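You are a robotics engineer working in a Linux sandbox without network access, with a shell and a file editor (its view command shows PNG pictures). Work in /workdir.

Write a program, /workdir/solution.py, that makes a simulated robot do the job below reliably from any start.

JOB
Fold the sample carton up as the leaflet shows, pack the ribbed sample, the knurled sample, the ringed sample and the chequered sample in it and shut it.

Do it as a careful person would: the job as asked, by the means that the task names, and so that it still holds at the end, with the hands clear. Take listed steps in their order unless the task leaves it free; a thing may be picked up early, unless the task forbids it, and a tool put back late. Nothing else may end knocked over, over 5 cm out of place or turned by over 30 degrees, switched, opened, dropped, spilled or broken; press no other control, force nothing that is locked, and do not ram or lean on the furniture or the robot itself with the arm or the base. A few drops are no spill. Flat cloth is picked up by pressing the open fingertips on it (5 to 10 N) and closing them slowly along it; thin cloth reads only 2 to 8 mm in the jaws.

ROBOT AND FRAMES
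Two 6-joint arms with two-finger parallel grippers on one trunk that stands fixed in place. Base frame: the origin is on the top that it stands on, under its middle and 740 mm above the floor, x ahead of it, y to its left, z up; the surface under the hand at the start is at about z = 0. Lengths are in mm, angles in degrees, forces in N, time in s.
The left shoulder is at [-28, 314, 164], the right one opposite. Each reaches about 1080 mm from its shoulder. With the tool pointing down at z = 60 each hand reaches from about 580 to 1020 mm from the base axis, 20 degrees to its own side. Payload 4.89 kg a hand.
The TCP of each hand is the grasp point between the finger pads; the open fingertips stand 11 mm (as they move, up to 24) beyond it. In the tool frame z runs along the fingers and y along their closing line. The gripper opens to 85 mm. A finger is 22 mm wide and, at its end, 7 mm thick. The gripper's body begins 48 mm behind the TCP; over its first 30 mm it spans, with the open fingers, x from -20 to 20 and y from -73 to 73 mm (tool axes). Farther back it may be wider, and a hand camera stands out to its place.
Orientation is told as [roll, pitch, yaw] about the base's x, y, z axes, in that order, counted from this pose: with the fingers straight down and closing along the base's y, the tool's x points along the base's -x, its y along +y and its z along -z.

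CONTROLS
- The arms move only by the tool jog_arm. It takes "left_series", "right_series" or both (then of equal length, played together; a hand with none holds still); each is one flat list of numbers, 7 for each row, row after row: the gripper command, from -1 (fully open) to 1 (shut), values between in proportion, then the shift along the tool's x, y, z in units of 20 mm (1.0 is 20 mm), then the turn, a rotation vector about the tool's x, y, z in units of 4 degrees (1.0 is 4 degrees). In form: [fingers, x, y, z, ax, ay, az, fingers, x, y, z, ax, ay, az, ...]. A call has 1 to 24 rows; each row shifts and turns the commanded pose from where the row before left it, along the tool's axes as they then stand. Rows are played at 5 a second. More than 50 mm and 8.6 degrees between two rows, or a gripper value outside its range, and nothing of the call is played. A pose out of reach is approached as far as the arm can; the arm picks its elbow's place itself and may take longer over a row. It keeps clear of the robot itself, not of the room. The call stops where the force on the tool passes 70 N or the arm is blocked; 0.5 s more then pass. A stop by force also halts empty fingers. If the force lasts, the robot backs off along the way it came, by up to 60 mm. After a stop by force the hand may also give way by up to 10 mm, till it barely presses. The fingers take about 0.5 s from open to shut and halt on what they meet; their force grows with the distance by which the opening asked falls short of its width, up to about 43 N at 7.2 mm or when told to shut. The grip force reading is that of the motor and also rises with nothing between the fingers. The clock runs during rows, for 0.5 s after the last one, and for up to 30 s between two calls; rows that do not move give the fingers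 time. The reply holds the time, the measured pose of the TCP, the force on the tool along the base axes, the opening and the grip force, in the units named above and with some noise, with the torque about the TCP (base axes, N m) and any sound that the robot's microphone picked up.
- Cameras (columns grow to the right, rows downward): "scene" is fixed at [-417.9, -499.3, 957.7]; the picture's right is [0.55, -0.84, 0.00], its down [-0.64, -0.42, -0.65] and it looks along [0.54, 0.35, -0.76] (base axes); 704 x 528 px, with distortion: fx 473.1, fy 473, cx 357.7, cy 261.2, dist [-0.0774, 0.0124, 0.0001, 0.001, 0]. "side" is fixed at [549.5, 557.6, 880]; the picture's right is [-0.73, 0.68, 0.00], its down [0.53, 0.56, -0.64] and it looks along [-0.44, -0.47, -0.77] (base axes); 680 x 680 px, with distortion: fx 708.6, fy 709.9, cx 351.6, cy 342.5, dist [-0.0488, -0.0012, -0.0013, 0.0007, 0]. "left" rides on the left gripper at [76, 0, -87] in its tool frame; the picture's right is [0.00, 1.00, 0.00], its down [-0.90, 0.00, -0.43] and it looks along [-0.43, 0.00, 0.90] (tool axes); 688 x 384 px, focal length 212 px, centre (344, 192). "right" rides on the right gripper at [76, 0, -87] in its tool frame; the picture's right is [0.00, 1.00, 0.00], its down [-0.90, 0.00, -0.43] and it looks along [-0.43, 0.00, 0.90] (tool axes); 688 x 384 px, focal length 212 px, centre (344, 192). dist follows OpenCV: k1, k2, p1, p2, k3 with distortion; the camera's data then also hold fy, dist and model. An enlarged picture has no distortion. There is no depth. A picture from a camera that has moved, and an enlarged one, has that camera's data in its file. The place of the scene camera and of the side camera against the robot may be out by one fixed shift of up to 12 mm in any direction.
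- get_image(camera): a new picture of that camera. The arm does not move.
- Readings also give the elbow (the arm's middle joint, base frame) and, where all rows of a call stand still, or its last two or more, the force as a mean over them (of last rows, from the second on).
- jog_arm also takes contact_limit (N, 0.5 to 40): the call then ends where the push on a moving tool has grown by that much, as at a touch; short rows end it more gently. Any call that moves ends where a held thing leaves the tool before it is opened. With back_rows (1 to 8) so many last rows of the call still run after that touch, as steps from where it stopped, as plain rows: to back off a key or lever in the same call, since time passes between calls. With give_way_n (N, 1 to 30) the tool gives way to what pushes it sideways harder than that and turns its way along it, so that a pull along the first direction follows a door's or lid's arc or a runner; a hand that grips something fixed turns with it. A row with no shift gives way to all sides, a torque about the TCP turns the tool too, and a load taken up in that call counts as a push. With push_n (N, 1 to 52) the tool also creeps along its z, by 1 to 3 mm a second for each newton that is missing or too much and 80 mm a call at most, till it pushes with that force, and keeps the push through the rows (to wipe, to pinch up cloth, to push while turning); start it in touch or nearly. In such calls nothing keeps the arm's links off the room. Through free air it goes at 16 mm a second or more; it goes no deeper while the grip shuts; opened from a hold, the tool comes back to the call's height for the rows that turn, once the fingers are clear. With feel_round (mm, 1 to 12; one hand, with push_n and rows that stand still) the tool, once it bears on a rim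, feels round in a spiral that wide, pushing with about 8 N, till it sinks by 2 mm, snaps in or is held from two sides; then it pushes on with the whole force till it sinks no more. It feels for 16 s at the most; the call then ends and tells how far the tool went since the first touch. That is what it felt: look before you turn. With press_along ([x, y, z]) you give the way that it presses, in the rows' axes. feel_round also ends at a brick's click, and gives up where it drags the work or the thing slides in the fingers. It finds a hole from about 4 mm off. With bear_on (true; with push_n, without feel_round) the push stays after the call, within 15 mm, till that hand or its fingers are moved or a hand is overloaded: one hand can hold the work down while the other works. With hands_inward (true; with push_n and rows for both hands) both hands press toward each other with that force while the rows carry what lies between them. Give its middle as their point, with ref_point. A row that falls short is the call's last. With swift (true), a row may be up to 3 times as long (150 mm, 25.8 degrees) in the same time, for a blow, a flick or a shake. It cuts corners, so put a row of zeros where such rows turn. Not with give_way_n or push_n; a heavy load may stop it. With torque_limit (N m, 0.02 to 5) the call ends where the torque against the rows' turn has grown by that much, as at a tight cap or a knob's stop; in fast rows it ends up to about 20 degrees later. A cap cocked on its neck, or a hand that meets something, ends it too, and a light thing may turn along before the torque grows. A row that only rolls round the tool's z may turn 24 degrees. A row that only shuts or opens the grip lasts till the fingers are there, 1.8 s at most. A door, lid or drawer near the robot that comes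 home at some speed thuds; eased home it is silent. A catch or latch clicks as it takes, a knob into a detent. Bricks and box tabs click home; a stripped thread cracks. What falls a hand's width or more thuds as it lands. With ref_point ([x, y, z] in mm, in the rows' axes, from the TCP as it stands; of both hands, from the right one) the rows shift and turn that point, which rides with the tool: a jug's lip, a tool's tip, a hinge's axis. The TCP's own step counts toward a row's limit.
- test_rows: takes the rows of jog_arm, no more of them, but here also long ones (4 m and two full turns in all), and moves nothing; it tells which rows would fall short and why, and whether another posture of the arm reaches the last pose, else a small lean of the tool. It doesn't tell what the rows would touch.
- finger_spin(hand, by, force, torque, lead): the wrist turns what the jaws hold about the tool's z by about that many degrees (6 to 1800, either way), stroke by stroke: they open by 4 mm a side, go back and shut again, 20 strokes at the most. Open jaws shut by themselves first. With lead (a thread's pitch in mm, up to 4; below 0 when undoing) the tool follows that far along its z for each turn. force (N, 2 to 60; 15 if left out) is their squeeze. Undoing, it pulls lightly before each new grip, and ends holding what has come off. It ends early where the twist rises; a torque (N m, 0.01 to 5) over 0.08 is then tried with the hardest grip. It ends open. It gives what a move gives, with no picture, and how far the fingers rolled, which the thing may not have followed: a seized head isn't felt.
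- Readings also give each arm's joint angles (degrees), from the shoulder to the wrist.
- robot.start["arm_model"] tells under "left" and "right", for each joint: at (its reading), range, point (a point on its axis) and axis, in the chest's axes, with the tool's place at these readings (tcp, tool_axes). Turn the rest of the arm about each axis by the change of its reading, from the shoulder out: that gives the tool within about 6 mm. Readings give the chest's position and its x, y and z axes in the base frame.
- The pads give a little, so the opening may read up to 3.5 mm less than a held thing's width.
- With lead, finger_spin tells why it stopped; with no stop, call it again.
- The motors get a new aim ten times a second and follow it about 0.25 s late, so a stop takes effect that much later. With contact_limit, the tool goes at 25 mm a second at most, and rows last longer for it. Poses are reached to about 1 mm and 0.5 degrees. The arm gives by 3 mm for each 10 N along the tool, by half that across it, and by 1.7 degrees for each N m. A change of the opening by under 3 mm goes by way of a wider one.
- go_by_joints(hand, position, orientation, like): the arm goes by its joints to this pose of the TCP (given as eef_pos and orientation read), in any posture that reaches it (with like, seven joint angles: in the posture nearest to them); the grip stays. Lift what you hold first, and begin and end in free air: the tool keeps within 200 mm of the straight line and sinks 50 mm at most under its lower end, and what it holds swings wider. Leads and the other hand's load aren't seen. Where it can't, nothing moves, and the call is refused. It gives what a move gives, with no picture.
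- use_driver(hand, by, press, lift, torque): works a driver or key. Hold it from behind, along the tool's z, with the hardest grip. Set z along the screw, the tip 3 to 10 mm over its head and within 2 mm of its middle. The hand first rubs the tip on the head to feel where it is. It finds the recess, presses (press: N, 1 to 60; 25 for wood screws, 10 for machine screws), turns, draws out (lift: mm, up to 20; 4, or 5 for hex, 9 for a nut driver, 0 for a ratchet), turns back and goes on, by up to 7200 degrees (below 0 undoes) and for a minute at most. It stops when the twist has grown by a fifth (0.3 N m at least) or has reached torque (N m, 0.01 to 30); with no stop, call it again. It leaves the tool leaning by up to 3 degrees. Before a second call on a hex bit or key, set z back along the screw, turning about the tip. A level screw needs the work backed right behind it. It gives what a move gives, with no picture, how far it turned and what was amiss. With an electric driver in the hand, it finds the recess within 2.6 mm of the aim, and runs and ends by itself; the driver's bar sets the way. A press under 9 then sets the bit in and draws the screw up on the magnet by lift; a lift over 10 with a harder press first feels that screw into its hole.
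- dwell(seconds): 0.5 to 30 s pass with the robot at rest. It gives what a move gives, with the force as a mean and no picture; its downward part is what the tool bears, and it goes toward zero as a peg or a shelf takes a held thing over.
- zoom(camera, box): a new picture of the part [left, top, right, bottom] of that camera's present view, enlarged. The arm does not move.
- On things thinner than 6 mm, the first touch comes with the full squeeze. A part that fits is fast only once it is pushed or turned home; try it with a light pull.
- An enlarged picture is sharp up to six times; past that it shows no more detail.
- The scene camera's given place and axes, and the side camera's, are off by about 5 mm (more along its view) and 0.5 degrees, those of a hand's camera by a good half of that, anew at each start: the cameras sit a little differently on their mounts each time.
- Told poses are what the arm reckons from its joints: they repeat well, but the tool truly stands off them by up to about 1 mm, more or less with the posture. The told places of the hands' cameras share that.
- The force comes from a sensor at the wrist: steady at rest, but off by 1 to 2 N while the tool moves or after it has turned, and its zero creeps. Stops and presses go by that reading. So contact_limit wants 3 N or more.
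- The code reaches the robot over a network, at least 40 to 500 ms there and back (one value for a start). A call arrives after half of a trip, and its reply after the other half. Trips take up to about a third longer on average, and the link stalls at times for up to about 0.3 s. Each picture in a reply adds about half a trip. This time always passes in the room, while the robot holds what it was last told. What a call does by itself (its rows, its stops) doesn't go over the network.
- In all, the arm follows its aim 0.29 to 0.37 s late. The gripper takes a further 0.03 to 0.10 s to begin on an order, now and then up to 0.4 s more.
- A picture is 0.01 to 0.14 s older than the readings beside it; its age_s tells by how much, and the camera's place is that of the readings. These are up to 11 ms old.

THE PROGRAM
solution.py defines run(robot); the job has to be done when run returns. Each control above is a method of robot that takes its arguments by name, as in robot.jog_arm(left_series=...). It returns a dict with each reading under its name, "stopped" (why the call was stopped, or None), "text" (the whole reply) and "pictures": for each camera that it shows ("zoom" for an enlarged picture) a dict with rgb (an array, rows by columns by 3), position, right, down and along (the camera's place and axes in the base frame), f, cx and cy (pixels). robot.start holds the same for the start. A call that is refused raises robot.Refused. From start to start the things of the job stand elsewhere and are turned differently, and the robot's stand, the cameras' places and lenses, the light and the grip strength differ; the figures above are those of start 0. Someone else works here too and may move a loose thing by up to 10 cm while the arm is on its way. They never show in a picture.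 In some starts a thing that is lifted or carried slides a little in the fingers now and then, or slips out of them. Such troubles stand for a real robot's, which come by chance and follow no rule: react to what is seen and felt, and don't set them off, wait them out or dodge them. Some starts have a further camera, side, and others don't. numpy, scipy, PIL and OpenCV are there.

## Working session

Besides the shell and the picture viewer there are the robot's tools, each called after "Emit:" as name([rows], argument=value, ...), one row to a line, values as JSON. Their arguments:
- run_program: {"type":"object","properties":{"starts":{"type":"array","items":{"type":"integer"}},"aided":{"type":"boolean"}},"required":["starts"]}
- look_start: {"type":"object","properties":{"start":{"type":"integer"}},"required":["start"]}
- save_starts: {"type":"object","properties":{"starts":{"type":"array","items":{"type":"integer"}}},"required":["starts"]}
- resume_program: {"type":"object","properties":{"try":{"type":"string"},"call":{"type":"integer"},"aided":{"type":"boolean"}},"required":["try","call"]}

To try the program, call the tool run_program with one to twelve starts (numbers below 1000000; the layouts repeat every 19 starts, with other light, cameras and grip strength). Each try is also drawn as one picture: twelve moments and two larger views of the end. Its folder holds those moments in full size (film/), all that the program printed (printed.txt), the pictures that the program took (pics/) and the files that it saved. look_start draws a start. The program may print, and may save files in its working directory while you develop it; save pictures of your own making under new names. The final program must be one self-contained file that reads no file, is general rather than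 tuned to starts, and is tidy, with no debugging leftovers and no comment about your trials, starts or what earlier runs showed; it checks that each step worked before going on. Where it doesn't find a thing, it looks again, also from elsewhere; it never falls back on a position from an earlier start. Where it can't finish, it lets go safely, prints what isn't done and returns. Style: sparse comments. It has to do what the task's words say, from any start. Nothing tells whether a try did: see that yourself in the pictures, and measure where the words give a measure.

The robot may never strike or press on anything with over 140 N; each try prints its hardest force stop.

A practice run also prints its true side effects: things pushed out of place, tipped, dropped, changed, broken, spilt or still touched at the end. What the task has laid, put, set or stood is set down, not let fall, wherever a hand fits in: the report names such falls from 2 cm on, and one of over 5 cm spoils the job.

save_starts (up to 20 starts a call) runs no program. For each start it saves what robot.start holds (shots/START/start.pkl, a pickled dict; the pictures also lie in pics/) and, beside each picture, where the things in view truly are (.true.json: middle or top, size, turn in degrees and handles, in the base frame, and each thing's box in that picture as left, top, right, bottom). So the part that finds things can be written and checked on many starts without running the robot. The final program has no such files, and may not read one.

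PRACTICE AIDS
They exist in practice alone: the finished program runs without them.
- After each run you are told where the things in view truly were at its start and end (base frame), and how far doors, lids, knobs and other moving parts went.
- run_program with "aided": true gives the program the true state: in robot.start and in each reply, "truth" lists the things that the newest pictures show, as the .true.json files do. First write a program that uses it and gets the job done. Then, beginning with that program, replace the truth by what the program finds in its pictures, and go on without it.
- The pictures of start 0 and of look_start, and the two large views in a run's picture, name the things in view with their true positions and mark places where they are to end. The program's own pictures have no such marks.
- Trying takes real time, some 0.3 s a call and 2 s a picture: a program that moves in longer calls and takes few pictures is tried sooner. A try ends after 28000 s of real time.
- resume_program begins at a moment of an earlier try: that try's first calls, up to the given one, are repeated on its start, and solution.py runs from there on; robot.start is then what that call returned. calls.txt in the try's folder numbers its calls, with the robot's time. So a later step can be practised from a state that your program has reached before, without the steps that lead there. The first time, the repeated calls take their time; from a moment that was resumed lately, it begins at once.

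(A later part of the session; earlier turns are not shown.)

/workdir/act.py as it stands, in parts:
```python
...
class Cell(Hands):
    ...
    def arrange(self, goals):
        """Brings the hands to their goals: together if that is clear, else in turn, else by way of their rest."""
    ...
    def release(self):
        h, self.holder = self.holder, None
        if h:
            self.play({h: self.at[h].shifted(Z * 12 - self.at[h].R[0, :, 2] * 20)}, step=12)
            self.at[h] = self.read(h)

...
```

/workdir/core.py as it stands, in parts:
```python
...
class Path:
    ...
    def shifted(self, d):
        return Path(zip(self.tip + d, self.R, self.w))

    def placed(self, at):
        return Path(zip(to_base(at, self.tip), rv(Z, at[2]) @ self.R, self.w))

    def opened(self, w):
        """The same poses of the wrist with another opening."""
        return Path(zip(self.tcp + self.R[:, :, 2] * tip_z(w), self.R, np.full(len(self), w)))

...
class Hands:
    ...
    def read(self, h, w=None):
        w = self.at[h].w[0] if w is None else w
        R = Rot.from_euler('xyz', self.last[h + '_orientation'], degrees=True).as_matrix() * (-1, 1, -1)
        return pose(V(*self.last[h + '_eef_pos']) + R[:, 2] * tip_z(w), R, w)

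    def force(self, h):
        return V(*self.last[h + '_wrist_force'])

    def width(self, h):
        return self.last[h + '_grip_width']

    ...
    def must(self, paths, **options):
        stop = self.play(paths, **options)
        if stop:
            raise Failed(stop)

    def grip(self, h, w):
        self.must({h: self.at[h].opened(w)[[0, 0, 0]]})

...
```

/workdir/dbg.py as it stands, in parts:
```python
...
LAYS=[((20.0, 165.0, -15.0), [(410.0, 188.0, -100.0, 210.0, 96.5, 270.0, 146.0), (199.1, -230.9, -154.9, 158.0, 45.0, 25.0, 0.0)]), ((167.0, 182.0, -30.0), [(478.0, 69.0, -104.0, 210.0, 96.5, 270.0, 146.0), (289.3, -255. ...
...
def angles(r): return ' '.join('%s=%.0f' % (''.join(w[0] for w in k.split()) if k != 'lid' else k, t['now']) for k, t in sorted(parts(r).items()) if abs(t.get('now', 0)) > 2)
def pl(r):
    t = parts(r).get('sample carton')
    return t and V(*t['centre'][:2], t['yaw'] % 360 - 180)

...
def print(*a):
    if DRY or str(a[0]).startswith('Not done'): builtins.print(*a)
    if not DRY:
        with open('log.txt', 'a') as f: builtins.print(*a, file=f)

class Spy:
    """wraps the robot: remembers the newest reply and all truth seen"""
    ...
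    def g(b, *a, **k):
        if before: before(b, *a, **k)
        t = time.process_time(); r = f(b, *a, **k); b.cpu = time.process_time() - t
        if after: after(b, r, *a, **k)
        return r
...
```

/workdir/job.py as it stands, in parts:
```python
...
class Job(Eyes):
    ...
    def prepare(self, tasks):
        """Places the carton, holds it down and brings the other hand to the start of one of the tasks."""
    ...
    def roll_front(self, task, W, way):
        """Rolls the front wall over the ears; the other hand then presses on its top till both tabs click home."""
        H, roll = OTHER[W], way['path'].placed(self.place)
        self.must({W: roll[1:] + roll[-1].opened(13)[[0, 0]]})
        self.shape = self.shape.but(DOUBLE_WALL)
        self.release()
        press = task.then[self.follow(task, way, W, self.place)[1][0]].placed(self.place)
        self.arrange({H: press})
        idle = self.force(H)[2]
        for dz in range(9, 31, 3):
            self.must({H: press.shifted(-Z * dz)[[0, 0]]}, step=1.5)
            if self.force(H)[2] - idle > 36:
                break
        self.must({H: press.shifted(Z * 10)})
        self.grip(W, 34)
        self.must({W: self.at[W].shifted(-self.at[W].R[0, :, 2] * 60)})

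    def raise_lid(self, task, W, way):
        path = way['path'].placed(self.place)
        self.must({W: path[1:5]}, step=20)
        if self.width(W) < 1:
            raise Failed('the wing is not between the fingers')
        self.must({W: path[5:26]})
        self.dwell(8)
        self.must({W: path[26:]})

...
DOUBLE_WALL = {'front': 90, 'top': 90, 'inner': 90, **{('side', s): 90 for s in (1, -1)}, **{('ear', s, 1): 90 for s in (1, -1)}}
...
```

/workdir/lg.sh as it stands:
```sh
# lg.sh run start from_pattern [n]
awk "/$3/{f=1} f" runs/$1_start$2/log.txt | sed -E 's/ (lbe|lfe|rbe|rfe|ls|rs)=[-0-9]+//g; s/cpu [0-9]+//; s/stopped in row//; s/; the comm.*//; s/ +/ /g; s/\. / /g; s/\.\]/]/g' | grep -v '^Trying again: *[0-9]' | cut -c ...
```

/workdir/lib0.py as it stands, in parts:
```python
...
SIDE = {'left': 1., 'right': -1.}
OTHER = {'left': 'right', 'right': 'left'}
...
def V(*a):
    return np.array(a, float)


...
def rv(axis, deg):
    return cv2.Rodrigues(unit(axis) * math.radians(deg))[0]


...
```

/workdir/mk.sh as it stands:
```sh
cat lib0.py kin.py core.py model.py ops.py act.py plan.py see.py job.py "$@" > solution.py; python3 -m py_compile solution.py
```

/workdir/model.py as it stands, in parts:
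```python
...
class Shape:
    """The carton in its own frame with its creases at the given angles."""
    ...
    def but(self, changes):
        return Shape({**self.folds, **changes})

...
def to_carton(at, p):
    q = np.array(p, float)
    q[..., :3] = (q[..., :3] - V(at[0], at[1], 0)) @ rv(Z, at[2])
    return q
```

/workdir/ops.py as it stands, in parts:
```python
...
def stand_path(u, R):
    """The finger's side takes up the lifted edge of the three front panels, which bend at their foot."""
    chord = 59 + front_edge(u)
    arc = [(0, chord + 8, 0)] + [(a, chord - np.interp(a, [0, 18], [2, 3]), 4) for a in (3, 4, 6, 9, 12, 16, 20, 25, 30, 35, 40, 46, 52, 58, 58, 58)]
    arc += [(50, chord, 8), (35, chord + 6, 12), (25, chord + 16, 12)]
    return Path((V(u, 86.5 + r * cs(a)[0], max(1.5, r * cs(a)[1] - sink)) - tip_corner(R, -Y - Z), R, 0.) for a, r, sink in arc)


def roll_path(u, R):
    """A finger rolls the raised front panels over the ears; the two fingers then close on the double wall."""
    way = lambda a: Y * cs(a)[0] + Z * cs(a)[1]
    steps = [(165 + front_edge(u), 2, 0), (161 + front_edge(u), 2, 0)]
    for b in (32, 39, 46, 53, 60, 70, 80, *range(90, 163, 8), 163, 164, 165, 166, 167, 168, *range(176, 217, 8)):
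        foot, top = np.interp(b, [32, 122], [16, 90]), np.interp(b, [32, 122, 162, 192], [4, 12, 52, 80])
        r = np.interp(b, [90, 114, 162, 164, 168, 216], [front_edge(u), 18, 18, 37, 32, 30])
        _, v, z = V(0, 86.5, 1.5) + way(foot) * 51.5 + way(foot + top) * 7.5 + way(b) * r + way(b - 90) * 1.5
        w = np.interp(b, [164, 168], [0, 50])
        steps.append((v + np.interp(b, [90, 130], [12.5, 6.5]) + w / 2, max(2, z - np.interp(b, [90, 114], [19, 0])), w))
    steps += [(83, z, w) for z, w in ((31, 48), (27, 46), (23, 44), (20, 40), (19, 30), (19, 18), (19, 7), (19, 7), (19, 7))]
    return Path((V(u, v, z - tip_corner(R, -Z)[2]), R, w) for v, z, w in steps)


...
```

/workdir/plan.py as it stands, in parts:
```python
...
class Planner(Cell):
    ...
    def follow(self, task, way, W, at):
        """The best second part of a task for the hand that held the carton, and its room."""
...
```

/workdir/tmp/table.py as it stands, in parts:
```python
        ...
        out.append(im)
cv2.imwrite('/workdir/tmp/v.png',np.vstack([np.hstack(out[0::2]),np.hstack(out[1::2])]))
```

```bash
cd /workdir && cat > pk.py <<'E'
import sys,pickle,cv2,numpy as np,os
# pk.py cols W pickle[:view] ... -> tmp/v.png
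cols,W=int(sys.argv[1]),int(sys.argv[2]); g=[]
for f in sys.argv[3:]:
    f,_,k=f.partition(':'); d=pickle.load(open(f,'rb'))
    for v in (d['views'] if not k else [d['views'][int(k)]]):
        im=cv2.resize(v['picture']['rgb'][:,:,::-1],(W,W*384//688),interpolation=cv2.INTER_AREA)
        cv2.putText(im,f.split('start')[-1][:-4],(4,14),0,.45,(0,255,255),1,cv2.LINE_AA); g.append(im)
g+=[0*g[0]]*(-len(g)%cols)
cv2.imwrite('/workdir/tmp/v.png',np.vstack([np.hstack(g[i:i+cols]) for i in range(0,len(g),cols)]))
E
python3 pk.py 2 600 runs/053_start26/d193_look.pkl runs/053_start26/d218_look.pkl runs/053_start29/d195_look.pkl runs/053_start29/d220_look.pkl runs/053_start23/d203_look.pkl runs/053_start23/d231_look.pkl; sed -n '193,218p' runs/053_start26/calls.txt | tr '\n' ';'; cat runs/049*/printed.txt | cut -c1-150 | tail -22
```

```text
193 509.8 s zoom;194 516.1 s jog_arm;195 519.2 s jog_arm;196 519.5 s get_image;197 519.9 s get_image;198 521.3 s jog_arm;199 523.4 s jog_arm;200 523.8 s test_rows;201 526.4 s jog_arm;202 532.1 s jog_arm;203 537.6 s jog_arm;204 539.1 s jog_arm;205 544.9 s jog_arm;206 547.3 s jog_arm;207 548.9 s jog_arm;208 550.4 s jog_arm;209 551.9 s jog_arm;210 553.4 s jog_arm;211 554.9 s jog_arm;212 556.0 s jog_arm;213 557.8 s jog_arm;214 559.1 s jog_arm;215 565.8 s jog_arm;216 568.5 s jog_arm;217 571.8 s jog_arm;218 572.1 s zoom;plan inner left [168. 183. -74.] cost 0 room 9 1 t 238
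  way [-42.  215.2   2. ] [-1.  0.  0.] hold [ 44.4 -29.9   2.3] [ 0.  0. -1.]
  roll t250 F [-1.7  6.2 -1.5] e [-0.8  0.4  0.2] w 0.0 168,184,-74 fw=90 iw=12 lfe=91 ls=85 wt=14 
  roll t252 F [-5.5  4.3  5.8] e [-0.5  0.7  2.4] w 0.0 168,184,-74 fw=91 iw=20 lfe=95 ls=85 wt=40 
  roll t253 F [-3.3  4.9  1.6] e [-0.5  0.6  1.2] w 0.0 168,184,-74 fw=91 iw=18 lfe=96 ls=84 wt=50 
  roll t255 F [-2.7  1.8  3. ] e [-0.7 -0.3  1.5] w 50.0 168,184,-74 fw=86 iw=19 lfe=89 ls=85 wt=60 
  roll t256 F [-3.2  2.5  3.6] e [-0.6 -0.3  1.8] w 50.0 168,184,-74 fw=84 iw=22 lfe=89 ls=88 wt=82 
  roll t257 F [-1.8 -2.   3. ] e [-0.1 -1.7  1.5] w 50.8 169,184,-74 fw=86 iw=47 lfe=89 ls=88 wt=78 
  roll t259 F [-3.   2.1  3.1] e [ 0.  -0.6  1.4] w 46.1 169,184,-74 fw=88 iw=53 lfe=89 ls=89 wt=87 
  roll t261 F [-1.7  1.   1.7] e [-0.5 -0.3  1.2] w 40.7 169,185,-74 fw=88 iw=57 lfe=90 ls=89 wt=93 
  roll t262 F [-4.2 -4.8 -0.6] e [-0.6 -2.2 -0.2] w 20.4 170,185,-74 fw=89 iw=72 lfe=90 ls=90 wt=91 
  roll t264 F [-5.7  7.9  0.8] e [-1.   2.2  1.7] w 9.7 169,185,-74 fw=90 iw=108 lfe=90 ls=89 wt=72 
  press t273 F [0.6 0.7 1.7] e [0.4 0.3 0.9] w 0.0 169,184,-74 fw=90 iw=105 lfe=90 ls=89 wt=74 
  press t274 F [0.5 0.9 4.3] e [0.2 0.3 1.9] w 0.0 169,184,-74 fw=90 iw=101 lfe=90 ls=89 wt=78 
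  press t275 F [ 1.3 -0.8 10.5] e [0.4 0.7 4.3] w 0.0 169,184,-74 fw=90 iw=98 lfe=90 ls=89 wt=81 click, click
  press t276 F [ 1.6 -1.1 15.7] e [0.4 0.9 7.2] w 0.0 169,184,-74 fw=90 iw=98 lfe=90 ls=89 wt=81 
  press t278 F [ 5.3 -0.9 22. ] e [0.3 1.1 9.8] w 0.0 169,185,-74 fw=90 iw=98 lfe=90 ls=89 wt=82 
  press t279 F [ 6.1 -2.2 29.4] e [ 0.1  0.9 12.3] w 0.0 169,185,-74 fw=90 iw=93 lfe=90 ls=89 wt=86 
  press t280 F [ 4.2 -2.8 34.4] e [-0.   1.1 15. ] w 0.0 169,185,-74 fw=90 iw=90 lfe=90 ls=89 wt=89 
  press t282 F [ 4.4 -3.5 41.6] e [-0.   1.3 17.8] w 0.0 169,185,-74 fw=90 iw=88 lfe=90 ls=89 wt=91 
  free t285 F [-2.2  2.3 -0.7] e [-0.2  0.3  0.1] w 33.6 169,184,-74 fw=89 iw=88 lfe=90 ls=89 wt=91 
  located [169. 184. -74.] off [1. 1. 0.]
```

View /workdir/tmp/v.png

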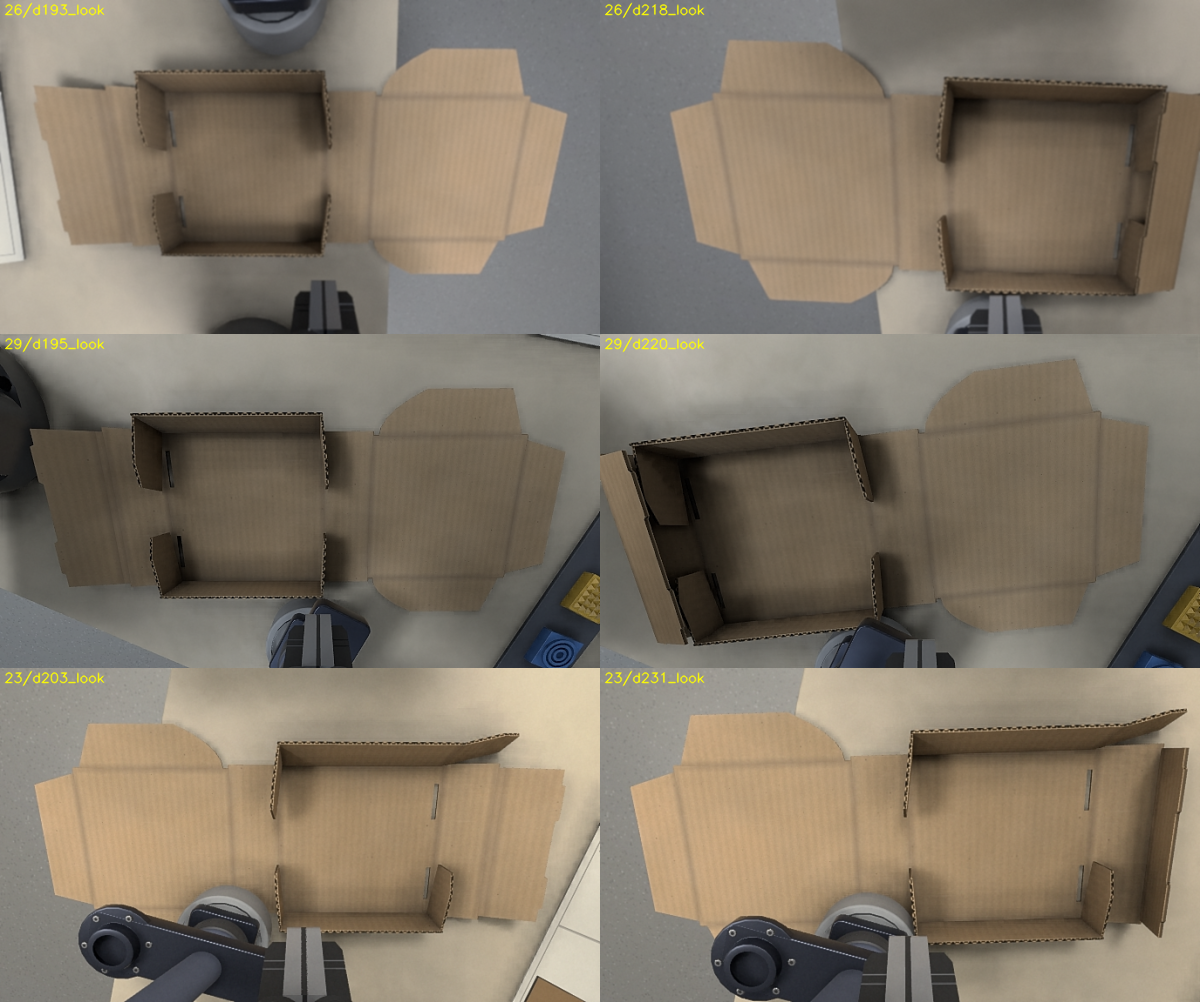

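```bash
cd /workdir && cat > mkres.py <<'E'
import sys,pickle,re,glob,os
# mkres.py run start lookcall step  -> adds state to res_tab.py ; resume at lookcall-1
run,start,call,step=sys.argv[1:5]; call=int(call); D=f'runs/{run}_start{start}'
d=pickle.load(open(f'{D}/d{call:03d}_look.pkl','rb'))
t=[l.split()[1] for l in open(D+'/calls.txt') if l.split()[0]==str(call-1)][0]
extra=sys.argv[5] if len(sys.argv)>5 else '{}'
row=(int(start)%19,d['place'].tolist(),{**d['folds'],**eval(extra)},{k:v.tolist() for k,v in d['samples'].items()},int(step),f'{run}_start{start} call {call-1}')
open('res_tab.py','a').write(f'RES[{t}] = {row}\n'); print(row[-1],t,row[2])
E
echo "RES = {}" > res_tab.py
cat > res.py <<'E'

def resumed(robot):
    lay, place, folds, samples, step, _ = RES[min(RES, key=lambda t: abs(t - robot.start['time_s']))]
    b = Job(Spy(robot)); b.blocks = LAYS[lay][1]; b.place = V(*place); b.shape = Shape(folds); b.samples = {k: V(*v) for k, v in samples.items()}
    for h in SIDE:
        if b.width(h) < 3.5: b.at[h] = b.read(h, 0.)
        if h not in robot.start['pictures']: robot.start['pictures'][h] = dict(f=212.2, cx=344., cy=192., rgb=np.zeros((384, 688, 3)))
    p = pl(robot.start)
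    if p is not None: b.place = p
    return b, step
def trace(b, keys='fw wt iw', rows=24):
    """logs after every call; rows < 24 splits the paths"""
    play = b.play
    def one(paths, **k):
        r = play(paths, **k); a = ' '.join(x for x in angles(b.last).split() if x.split('=')[0] in keys.split()); p = pl(b.last)
        builtins.print(b.robot.n, *['%s %s F%s w%.1f' % (h[0], to_carton(b.place, b.read(h).tip[0]), (rv(Z, -b.place[2]) @ b.force(h)).round().astype(int), b.width(h)) for h in paths],
                       '' if p is None or abs(p - b.place).max() < 2 else 'MOVED %s' % to_carton((0, 0, b.place[2]), p - b.place), a, b.last.get('heard') or '', (r or '')[:60])
        return r
    def split(paths, **k):
        if rows >= 24 or len(paths) > 1 or k: return one(paths, **k)
        (h, p), = paths.items()
        for i in range(0, len(p), rows):
            r = one({h: p[i:i + rows]})
            if r: return r
    b.play = split
def untrace(b): del b.play
E
cat > e.py <<'E'

def run(robot):
    b, step = resumed(robot); np.set_printoptions(formatter={'float': '{:.1f}'.format})
    mk, act, rows = {3: (stand_task, b.stand_front, 3), 4: (roll_task, b.roll_front, 24)}[step]
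    task, W, way = b.prepare([mk(b.shape, 'front')])
    builtins.print(W, b.place, 'u', way['path'].tip[0], 'z', way['path'].R[0, :, 2], 'x', way['path'].R[0, :, 0], 'hold', to_carton(b.place, b.at[OTHER[W]].tip[0]))
    trace(b, rows=rows); act(task, W, way)
E
python3 mkres.py 053 26 193 4; python3 mkres.py 053 25 168 3; python3 mkres.py 053 27 196 3;  python3 mkres.py 053 29 195 4; sh mk.sh dbg.py aid.py res_tab.py res.py e.py
```

```text
053_start26 call 192 509.5 {('side', 1): 87.5, ('ear', 1, 1): 85.0, ('ear', 1, -1): 82.9, ('side', -1): 87.6, ('ear', -1, -1): 82.7, ('ear', -1, 1): 86.1, 'front': 16.2, 'top': 7, 'inner': 7}
053_start25 call 167 394.6 {('side', -1): 87.5, ('ear', -1, 1): 83, ('ear', -1, -1): 84.9, ('side', 1): 87.6, ('ear', 1, 1): 83.7, ('ear', 1, -1): 84.4}
053_start27 call 195 459.0 {('side', 1): 87.1, ('ear', 1, 1): 86.1, ('ear', 1, -1): 82.4, ('side', -1): 84.9, ('ear', -1, -1): 84.6, ('ear', -1, 1): 84.9}
053_start29 call 194 453.7 {('side', 1): 87.5, ('ear', 1, 1): 83.1, ('ear', 1, -1): 84.5, ('side', -1): 86.3, ('ear', -1, -1): 86.8, ('ear', -1, 1): 85.4, 'front': 16, 'top': 7, 'inner': 7}
```

Emit:
resume_program(try="053_start26", call=192, aided=true)

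```text
start 26: the program ran to its end; ended at 559 s after 21 calls; force stops 0; side effects: parcel front is still touched; parcel inner is still touched; picture: runs/054_start26/film.png
truly, at the start (base frame, mm): sample carton middle [47.0, 225.0, 2.0], turned 151.0 degrees; ribbed sample middle [242.0, -308.0, 16.0], turned 84.0 degrees; sample carton inside top [46.0, 223.0, 3.0], turned 151.0 degrees; knurled sample middle [167.0, -296.0, 16.0], turned 79.0 degrees; ringed sample middle [92.0, -284.0, 16.0], turned 83.0 degrees; chequered sample middle [17.0, -273.0, 16.0], turned 79.0 degrees; sample carton leaflet middle [385.0, 34.0, 133.0], turned -100.0 degrees
truly, at the end (base frame, mm): sample carton middle [55.0, 156.0, 35.0], turned 85.0 degrees; ribbed sample middle [242.0, -308.0, 16.0], turned 84.0 degrees; sample carton inside top [53.0, 156.0, 36.0], turned 85.0 degrees; knurled sample middle [167.0, -296.0, 16.0], turned 79.0 degrees; ringed sample middle [92.0, -284.0, 16.0], turned 83.0 degrees; chequered sample middle [17.0, -273.0, 16.0], turned 79.0 degrees; sample carton left front ear middle [132.0, 104.0, 77.0], turned to 89.2 degrees (shut 90.0, open 0.0); sample carton right front ear middle [142.0, 206.0, 54.0], turned to 89.2 degrees (shut 90.0, open 0.0); sample carton wall top middle [141.0, 161.0, 92.0], turned to 54.4 degrees (shut 90.0, open 0.0); sample carton inner wall middle [120.0, 159.0, 76.0], turned to 82.5 degrees (shut 90.0, open 0.0); sample carton front wall middle [142.0, 155.0, 65.0], turned to 84.6 degrees (shut 90.0, open 0.0); sample carton left side middle [47.0, 82.0, 78.0], turned to 89.0 degrees (shut 90.0, open 0.0); sample carton right side middle [61.0, 241.0, 42.0], turned to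 89.0 degrees (shut 90.0, open 0.0); sample carton left back ear middle [-37.0, 116.0, 67.0], turned to 82.6 degrees (shut 90.0, open 0.0); sample carton right back ear middle [-28.0, 221.0, 43.0], turned to 82.5 degrees (shut 90.0, open 0.0); sample carton back wall middle [-57.0, 165.0, 29.0], turned to 1.3 degrees (shut 90.0, open 0.0)
truly, parts that move: sample carton left front ear turns from 90 (shut) to 0 (open) degrees: -0 at the start, -27.9 to 151.9 on the way, 89.2 at the end; sample carton left side turns from 90 (shut) to 0 (open) degrees: -0 at the start, -0 to 146.7 on the way, 89 at the end; sample carton back wall turns from 90 (shut) to 0 (open) degrees: -0 at the start, -1.6 to 1.3 on the way, 1.3 at the end; sample carton front wall turns from 90 (shut) to 0 (open) degrees: -0 at the start, -0.1 to 89.5 on the way, 84.6 at the end; sample carton right side turns from 90 (shut) to 0 (open) degrees: 0 at the start, 0 to 146.6 on the way, 89 at the end; sample carton right back ear turns from 90 (shut) to 0 (open) degrees: 0 at the start, -27.9 to 123.7 on the way, 82.5 at the end; sample carton left lid wing turns from 90 (shut) to 0 (open) degrees: 0 at the start, 0 to 0.4 on the way, 0.4 at the end; sample carton lid turns from 90 (shut) to 0 (open) degrees: -0 at the start, -0.3 to 2 on the way, -0.3 at the end
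right [43.0 164.0 -92.0] u [42.0 215.2 2.0] z [0.0 0.0 -1.0] x [1.0 0.0 0.0] hold [0.7 -61.9 2.1]
10 r [42.4 81.8 19.4] F[ 1 -3 -1] w13.3 MOVED [2.0 0.1 0.0] fw=90 iw=105 wt=69  
11 l [-0.1 -61.7 22.5] F[0 0 0] w0.0  fw=89 iw=104 wt=69  the left arm fell short
12 l [-51.0 76.7 67.5] F[-1  0 -1] w0.0  fw=89 iw=104 wt=69  
13 l [-52.3 77.5 58.2] F[-1  0  0] w0.0  fw=89 iw=104 wt=69  
14 l [-52.1 77.6 57.0] F[-2 -1  6] w0.0  fw=89 iw=102 wt=70  
15 l [-52.1 77.0 55.8] F[-1 -3 13] w0.0  fw=89 iw=100 wt=72  
16 l [-52.0 77.1 55.0] F[-3 -5 20] w0.0  fw=89 iw=100 wt=72  
17 l [-52.1 77.5 54.5] F[-4 -6 28] w0.0  fw=89 iw=100 wt=73  
18 l [-52.1 77.7 54.1] F[-4 -5 38] w0.0  fw=89 iw=100 wt=73  
19 l [-52.6 76.4 77.2] F[-2  0 -1] w0.0  fw=89 iw=100 wt=72  
20 r [41.9 82.3 21.6] F[ 0 -1  1] w33.8 MOVED [0.8 6.0 0.0] fw=87 iw=87 wt=63  
21 r [42.4 82.9 80.6] F[ 0  1 -1] w34.6 MOVED [7.6 12.3 -3.0] fw=85 iw=83 wt=54
```

Emit:
resume_program(try="053_start25", call=167, aided=true)

```text
start 25: the program ran to its end; ended at 435 s after 26 calls; force stops 0; side effects: parcel is still touched; picture: runs/055_start25/film.png
truly, at the start (base frame, mm): sample carton middle [210.0, 164.0, 2.0], turned 179.0 degrees; ribbed sample middle [204.0, -254.0, 16.0], turned -108.0 degrees; sample carton inside top [210.0, 162.0, 3.0], turned 179.0 degrees; knurled sample middle [275.0, -281.0, 16.0], turned -113.0 degrees; ringed sample middle [346.0, -307.0, 16.0], turned -109.0 degrees; chequered sample middle [418.0, -334.0, 16.0], turned -112.0 degrees; sample carton leaflet middle [453.0, 102.0, 133.0], turned -86.0 degrees; sample board middle [309.0, -293.0, 4.0], turned -111.0 degrees; sample carton left back ear middle [315.0, 50.0, 2.0], turned to 0.0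 degrees (shut 90.0, open 0.0); sample carton left lid wing middle [303.0, -60.0, 2.0], turned to 0.0 degrees (shut 90.0, open 0.0); sample carton left side middle [317.0, 162.0, 2.0], turned to -0.0 degrees (shut 90.0, open 0.0)
truly, at the end (base frame, mm): sample carton middle [119.0, 146.0, 1.0], turned -151.0 degrees; ribbed sample middle [204.0, -254.0, 16.0], turned -108.0 degrees; sample carton inside top [120.0, 144.0, 3.0], turned -151.0 degrees; knurled sample middle [275.0, -281.0, 16.0], turned -113.0 degrees; ringed sample middle [346.0, -307.0, 16.0], turned -109.0 degrees; chequered sample middle [418.0, -334.0, 16.0], turned -112.0 degrees; sample carton left back ear middle [208.0, 97.0, 28.0], turned to 84.4 degrees (shut 90.0, open 0.0); sample carton right back ear middle [113.0, 44.0, 28.0], turned to 84.8 degrees (shut 90.0, open 0.0); sample carton back wall middle [173.0, 47.0, 1.0], turned to 0.2 degrees (shut 90.0, open 0.0); sample carton left side middle [191.0, 186.0, 27.0], turned to 87.5 degrees (shut 90.0, open 0.0); sample carton inner wall middle [37.0, 294.0, 4.0], turned to 5.6 degrees (shut 90.0, open 0.0); sample carton right side middle [47.0, 105.0, 27.0], turned to 87.2 degrees (shut 90.0, open 0.0); sample carton wall top middle [50.0, 269.0, 2.0], turned to -0.8 degrees (shut 90.0, open 0.0); sample carton front wall middle [64.0, 244.0, 2.0], turned to 0.1 degrees (shut 90.0, open 0.0); sample carton right front ear middle [30.0, 194.0, 28.0], turned to 85.1 degrees (shut 90.0, open 0.0); sample carton left front ear middle [124.0, 247.0, 28.0], turned to 83.6 degrees (shut 90.0, open 0.0)
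truly, parts that move: sample carton left back ear turns from 90 (shut) to 0 (open) degrees: 0 at the start, -27.9 to 153.8 on the way, 84.4 at the end; sample carton left lid wing turns from 90 (shut) to 0 (open) degrees: 0 at the start, 0 to 0.3 on the way, 0.3 at the end; sample carton left side turns from 90 (shut) to 0 (open) degrees: -0 at the start, -0 to 146.7 on the way, 87.5 at the end; sample carton front wall turns from 90 (shut) to 0 (open) degrees: -0 at the start, -0.2 to 2 on the way, 0.1 at the end; sample carton lid flap turns from 90 (shut) to 0 (open) degrees: 0 at the start, 0 to 0.4 on the way, 0.4 at the end; sample carton wall top turns from 90 (shut) to 0 (open) degrees: -0 at the start, -1.5 to 14.8 on the way, -0.8 at the end; sample carton right side turns from 90 (shut) to 0 (open) degrees: -0 at the start, -0 to 147.4 on the way, 87.2 at the end; sample carton right front ear turns from 90 (shut) to 0 (open) degrees: -0 at the start, -30.5 to 151.5 on the way, 85.1 at the end
left [118.0 144.0 29.0] u [-36.4 214.7 7.5] z [0.5 0.0 -0.9] x [0.0 -1.0 0.0] hold [0.8 -29.7 2.2]
9 l [-37.5 215.2 1.9] F[1 0 2] w0.0    
10 l [-37.5 215.3 1.8] F[2 1 7] w0.0    
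11 l [-37.6 215.3 1.8] F[1 0 1] w0.0    
12 l [-36.8 208.5 2.1] F[0 2 0] w0.0    stopped in row 6 (left hand): the force on the tool changed 
13 l [-36.9 208.4 2.2] F[-1 12  3] w0.0    
14 l [-36.9 208.3 2.3] F[-3 17  3] w0.0    
15 l [-36.8 208.0 3.2] F[-3 16  0] w0.0    
16 l [-37.0 205.9 16.1] F[-1 15  2] w0.0  iw=8 wt=8  
17 l [-37.0 197.8 33.5] F[ 0 16  5] w0.0  iw=22 wt=15  
18 l [-36.6 198.1 46.1] F[0 0 0] w0.0  iw=5  
19 l [-36.9 214.8 3.8] F[0 0 0] w0.0  iw=5  
20 l [-37.0 207.4 8.2] F[-2 10  1] w0.0  iw=8  
21 l [-36.8 202.3 27.2] F[1 7 1] w0.0  iw=17 wt=9  
22 l [-36.3 190.1 51.1] F[0 0 0] w0.0  iw=6  
23 l [-37.1 171.8 74.2] F[0 0 0] w0.0  iw=6  
24 l [-36.8 154.8 88.4] F[0 0 0] w0.0  iw=6  
25 l [-37.0 191.9 56.1] F[0 0 0] w0.0  iw=6  
26 l [-36.6 211.5 42.6] F[0 0 0] w0.0 MOVED [1.8 1.3 0.0] iw=6
```

```bash
cd /workdir
python3 - <<'E'
s=open('ops.py').read()
s=s.replace("chord - np.interp(a, [0, 18], [2, 3]), 4)","chord - np.interp(a, [3, 16], [3, 7]), 4)")
s=s.replace("(19, 18), (19, 7), (19, 7), (19, 7))]","(19, 18), (19, 8.5), (19, 8.5), (19, 8.5))]")
open('ops.py','w').write(s)
s=open('job.py').read()
a=s.index("        self.must({W: roll[1:] + roll[-1].opened(13)"); b=s.index("    def raise_lid")
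s=s[:a]+'''        self.clicks = 0
        self.must({W: roll[1:]})
        self.shape = self.shape.but(DOUBLE_WALL)
        self.release()
        press = task.then[self.follow(task, way, W, self.place)[1][0]].placed(self.place)
        self.arrange({H: press})
        for w in (5, 11, 2):
            idle = self.force(H)[2]
            for dz in range(9, 31, 3):
                self.must({H: press.shifted(-Z * dz)[[0, 0]]}, step=1.5)
                if self.force(H)[2] - idle > 33:
                    break
            self.must({H: press})
            if self.clicks >= 2:
                break
            self.grip(W, w)
        self.grip(W, 34)
        self.must({W: self.at[W].shifted(-self.at[W].R[0, :, 2] * 60)})

'''+s[b:]
open('job.py','w').write(s)
E
sh mk.sh dbg.py aid.py res_tab.py res.py e.py
```

```text
(no output)
```

Emit:
resume_program(try="053_start25", call=167, aided=true)

```text
start 25: the program ran to its end; ended at 435 s after 26 calls; force stops 0; side effects: parcel is still touched; picture: runs/056_start25/film.png
truly, at the start (base frame, mm): sample carton middle [210.0, 164.0, 2.0], turned 179.0 degrees; ribbed sample middle [204.0, -254.0, 16.0], turned -108.0 degrees; sample carton inside top [210.0, 162.0, 3.0], turned 179.0 degrees; knurled sample middle [275.0, -281.0, 16.0], turned -113.0 degrees; ringed sample middle [346.0, -307.0, 16.0], turned -109.0 degrees; chequered sample middle [418.0, -334.0, 16.0], turned -112.0 degrees; sample carton leaflet middle [453.0, 102.0, 133.0], turned -86.0 degrees; sample board middle [309.0, -293.0, 4.0], turned -111.0 degrees; sample carton left back ear middle [315.0, 50.0, 2.0], turned to 0.0 degrees (shut 90.0, open 0.0); sample carton left lid wing middle [303.0, -60.0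, 2.0], turned to 0.0 degrees (shut 90.0, open 0.0); sample carton left side middle [317.0, 162.0, 2.0], turned to -0.0 degrees (shut 90.0, open 0.0)
truly, at the end (base frame, mm): sample carton middle [119.0, 145.0, 1.0], turned -151.0 degrees; ribbed sample middle [204.0, -254.0, 16.0], turned -108.0 degrees; sample carton inside top [120.0, 144.0, 3.0], turned -151.0 degrees; knurled sample middle [275.0, -281.0, 16.0], turned -113.0 degrees; ringed sample middle [346.0, -307.0, 16.0], turned -109.0 degrees; chequered sample middle [418.0, -334.0, 16.0], turned -112.0 degrees; sample carton left back ear middle [208.0, 96.0, 28.0], turned to 84.4 degrees (shut 90.0, open 0.0); sample carton right back ear middle [113.0, 44.0, 28.0], turned to 84.8 degrees (shut 90.0, open 0.0); sample carton back wall middle [173.0, 47.0, 1.0], turned to 0.2 degrees (shut 90.0, open 0.0); sample carton left side middle [191.0, 185.0, 27.0], turned to 87.5 degrees (shut 90.0, open 0.0); sample carton right side middle [47.0, 105.0, 27.0], turned to 87.2 degrees (shut 90.0, open 0.0); sample carton inner wall middle [37.0, 293.0, 3.0], turned to 5.0 degrees (shut 90.0, open 0.0); sample carton wall top middle [50.0, 268.0, 2.0], turned to -1.4 degrees (shut 90.0, open 0.0); sample carton front wall middle [64.0, 243.0, 2.0], turned to 0.1 degrees (shut 90.0, open 0.0); sample carton right front ear middle [31.0, 194.0, 28.0], turned to 85.1 degrees (shut 90.0, open 0.0); sample carton left front ear middle [124.0, 247.0, 28.0], turned to 83.6 degrees (shut 90.0, open 0.0)
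truly, parts that move: sample carton left back ear turns from 90 (shut) to 0 (open) degrees: 0 at the start, 0 to 84.4 on the way, 84.4 at the end; sample carton left lid wing turns from 90 (shut) to 0 (open) degrees: 0 at the start, 0 to 0.3 on the way, 0.3 at the end; sample carton left side turns from 90 (shut) to 0 (open) degrees: -0 at the start, -0 to 87.5 on the way, 87.5 at the end; sample carton right back ear turns from 90 (shut) to 0 (open) degrees: 84.9 at the start, 84.8 to 84.9 on the way, 84.8 at the end; sample carton right side turns from 90 (shut) to 0 (open) degrees: 87.3 at the start, 87.2 to 87.3 on the way, 87.2 at the end; sample carton back wall turns from 90 (shut) to 0 (open) degrees: -0.9 at the start, -0.9 to 0.2 on the way, 0.2 at the end; sample carton right front ear turns from 90 (shut) to 0 (open) degrees: 85.1 at the start, 85.1 to 85.1 on the way, 85.1 at the end; sample carton right lid wing turns from 90 (shut) to 0 (open) degrees: 0.3 at the start, 0.3 to 0.3 on the way, 0.3 at the end
left [118.0 144.0 29.0] u [-36.4 214.7 7.5] z [0.5 0.0 -0.9] x [0.0 -1.0 0.0] hold [0.8 -29.6 2.2]
9 l [-36.7 215.2 2.2] F[0 0 0] w0.0    
10 l [-36.8 215.2 2.1] F[2 1 8] w0.0    
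11 l [-36.8 215.1 2.2] F[0 0 0] w0.0    
12 l [-37.0 207.9 2.0] F[1 1 0] w0.0    stopped in row 6 (left hand): the force on the tool changed 
13 l [-37.0 207.9 2.1] F[-1 13  3] w0.0    
14 l [-37.0 207.8 2.1] F[-3 17  4] w0.0    
15 l [-37.0 207.6 4.1] F[-3 16  0] w0.0    
16 l [-36.8 205.3 16.2] F[-1 15  2] w0.0  iw=8 wt=8  
17 l [-36.7 197.4 33.7] F[-1 14  4] w0.0  iw=22 wt=15  
18 l [-36.2 197.6 46.4] F[ 0  0 -1] w0.0  iw=5  
19 l [-36.8 215.0 3.7] F[0 0 0] w0.0  iw=5  
20 l [-36.5 207.1 8.7] F[-1 13  1] w0.0  iw=8  
21 l [-36.5 201.0 27.3] F[ 0 17  6] w0.0  iw=20 wt=9  
22 l [-36.9 186.9 49.4] F[0 0 0] w0.0  iw=5  
23 l [-36.9 169.0 71.6] F[0 0 0] w0.0  iw=5  
24 l [-36.9 151.5 84.4] F[ 0  0 -1] w0.0  iw=5  
25 l [-37.0 192.2 56.3] F[1 0 0] w0.0  iw=5  
26 l [-37.0 211.3 43.3] F[0 0 0] w0.0  iw=5
```

Emit:
resume_program(try="053_start26", call=192, aided=true)

```text
start 26: the program ran to its end; ended at 559 s after 21 calls; force stops 0; side effects: none; picture: runs/057_start26/film.png
truly, at the start (base frame, mm): sample carton middle [47.0, 225.0, 2.0], turned 151.0 degrees; ribbed sample middle [242.0, -308.0, 16.0], turned 84.0 degrees; sample carton inside top [46.0, 223.0, 3.0], turned 151.0 degrees; knurled sample middle [167.0, -296.0, 16.0], turned 79.0 degrees; ringed sample middle [92.0, -284.0, 16.0], turned 83.0 degrees; chequered sample middle [17.0, -273.0, 16.0], turned 79.0 degrees; sample carton leaflet middle [385.0, 34.0, 133.0], turned -100.0 degrees
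truly, at the end (base frame, mm): sample carton middle [42.0, 163.0, 2.0], turned 88.0 degrees; ribbed sample middle [242.0, -308.0, 16.0], turned 84.0 degrees; sample carton inside top [41.0, 163.0, 4.0], turned 88.0 degrees; knurled sample middle [167.0, -296.0, 16.0], turned 79.0 degrees; ringed sample middle [92.0, -284.0, 16.0], turned 83.0 degrees; chequered sample middle [17.0, -273.0, 16.0], turned 79.0 degrees; sample carton right front ear middle [128.0, 212.0, 28.0], turned to 89.6 degrees (shut 90.0, open 0.0); sample carton wall top middle [126.0, 160.0, 53.0], turned to 89.2 degrees (shut 90.0, open 0.0); sample carton left front ear middle [124.0, 107.0, 27.0], turned to 89.6 degrees (shut 90.0, open 0.0); sample carton front wall middle [129.0, 160.0, 27.0], turned to 89.4 degrees (shut 90.0, open 0.0); sample carton inner wall middle [122.0, 160.0, 28.0], turned to 89.9 degrees (shut 90.0, open 0.0); sample carton right side middle [46.0, 244.0, 28.0], turned to 89.3 degrees (shut 90.0, open 0.0); sample carton left side middle [40.0, 81.0, 28.0], turned to 89.3 degrees (shut 90.0, open 0.0); sample carton right back ear middle [-42.0, 219.0, 28.0], turned to 82.7 degrees (shut 90.0, open 0.0); sample carton left back ear middle [-46.0, 112.0, 28.0], turned to 82.8 degrees (shut 90.0, open 0.0); sample carton back wall middle [-70.0, 167.0, 2.0], turned to -0.9 degrees (shut 90.0, open 0.0)
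truly, parts that move: sample carton right back ear turns from 90 (shut) to 0 (open) degrees: 82.7 at the start, 82.7 to 82.7 on the way, 82.7 at the end; sample carton right side turns from 90 (shut) to 0 (open) degrees: 87.5 at the start, 87 to 89.3 on the way, 89.3 at the end; sample carton left back ear turns from 90 (shut) to 0 (open) degrees: 82.9 at the start, 82.8 to 82.9 on the way, 82.8 at the end; sample carton back wall turns from 90 (shut) to 0 (open) degrees: -0.6 at the start, -1.8 to 0.3 on the way, -0.9 at the end; sample carton right front ear turns from 90 (shut) to 0 (open) degrees: 86 at the start, 86 to 89.6 on the way, 89.6 at the end; sample carton left side turns from 90 (shut) to 0 (open) degrees: 87.7 at the start, 86.4 to 89.3 on the way, 89.3 at the end; sample carton right lid wing turns from 90 (shut) to 0 (open) degrees: 0.6 at the start, 0.6 to 0.6 on the way, 0.6 at the end; sample carton lid turns from 90 (shut) to 0 (open) degrees: -0.3 at the start, -0.5 to -0.3 on the way, -0.4 at the end
right [43.0 164.0 -92.0] u [42.0 215.2 2.0] z [0.0 0.0 -1.0] x [1.0 0.0 0.0] hold [0.1 -61.8 2.1]
10 r [42.4 81.3 19.5] F[ 0 -5  1] w13.7 MOVED [2.0 0.1 0.0] fw=89 iw=100 wt=72  
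11 l [-0.3 -62.4 22.6] F[-1  0  0] w0.0 MOVED [2.0 0.1 0.0] fw=90 iw=108 wt=70  the left arm fell short
12 l [-51.6 76.5 67.0] F[-1  0  0] w0.0 MOVED [2.0 -0.9 0.0] fw=90 iw=110 wt=70  
13 l [-52.3 77.8 57.7] F[-1  0 -1] w0.0 MOVED [2.0 -0.9 0.0] fw=90 iw=110 wt=70  
14 l [-52.2 78.2 57.0] F[-2 -1  6] w0.0 MOVED [2.0 -0.9 0.0] fw=90 iw=110 wt=70  
15 l [-52.2 78.3 55.7] F[-1  0 14] w0.0 MOVED [2.0 -0.9 0.0] fw=90 iw=101 wt=79  
16 l [-52.2 78.3 55.4] F[-3 -1 21] w0.0 MOVED [2.0 -0.9 0.0] fw=90 iw=100 wt=80 click, click 
17 l [-52.3 78.4 54.7] F[-3 -3 32] w0.0 MOVED [2.0 -0.9 0.0] fw=90 iw=97 wt=84  
18 l [-52.2 78.6 54.0] F[-4 -5 39] w0.0  fw=90 iw=90 wt=90  
19 l [-52.5 77.1 66.3] F[-2  0 -1] w0.0  fw=90 iw=90 wt=91  
20 r [42.5 82.7 20.8] F[0 0 0] w33.8  fw=89 iw=90 wt=89  
21 r [42.4 82.8 80.6] F[0 0 0] w34.6  fw=89 iw=90 wt=89
```

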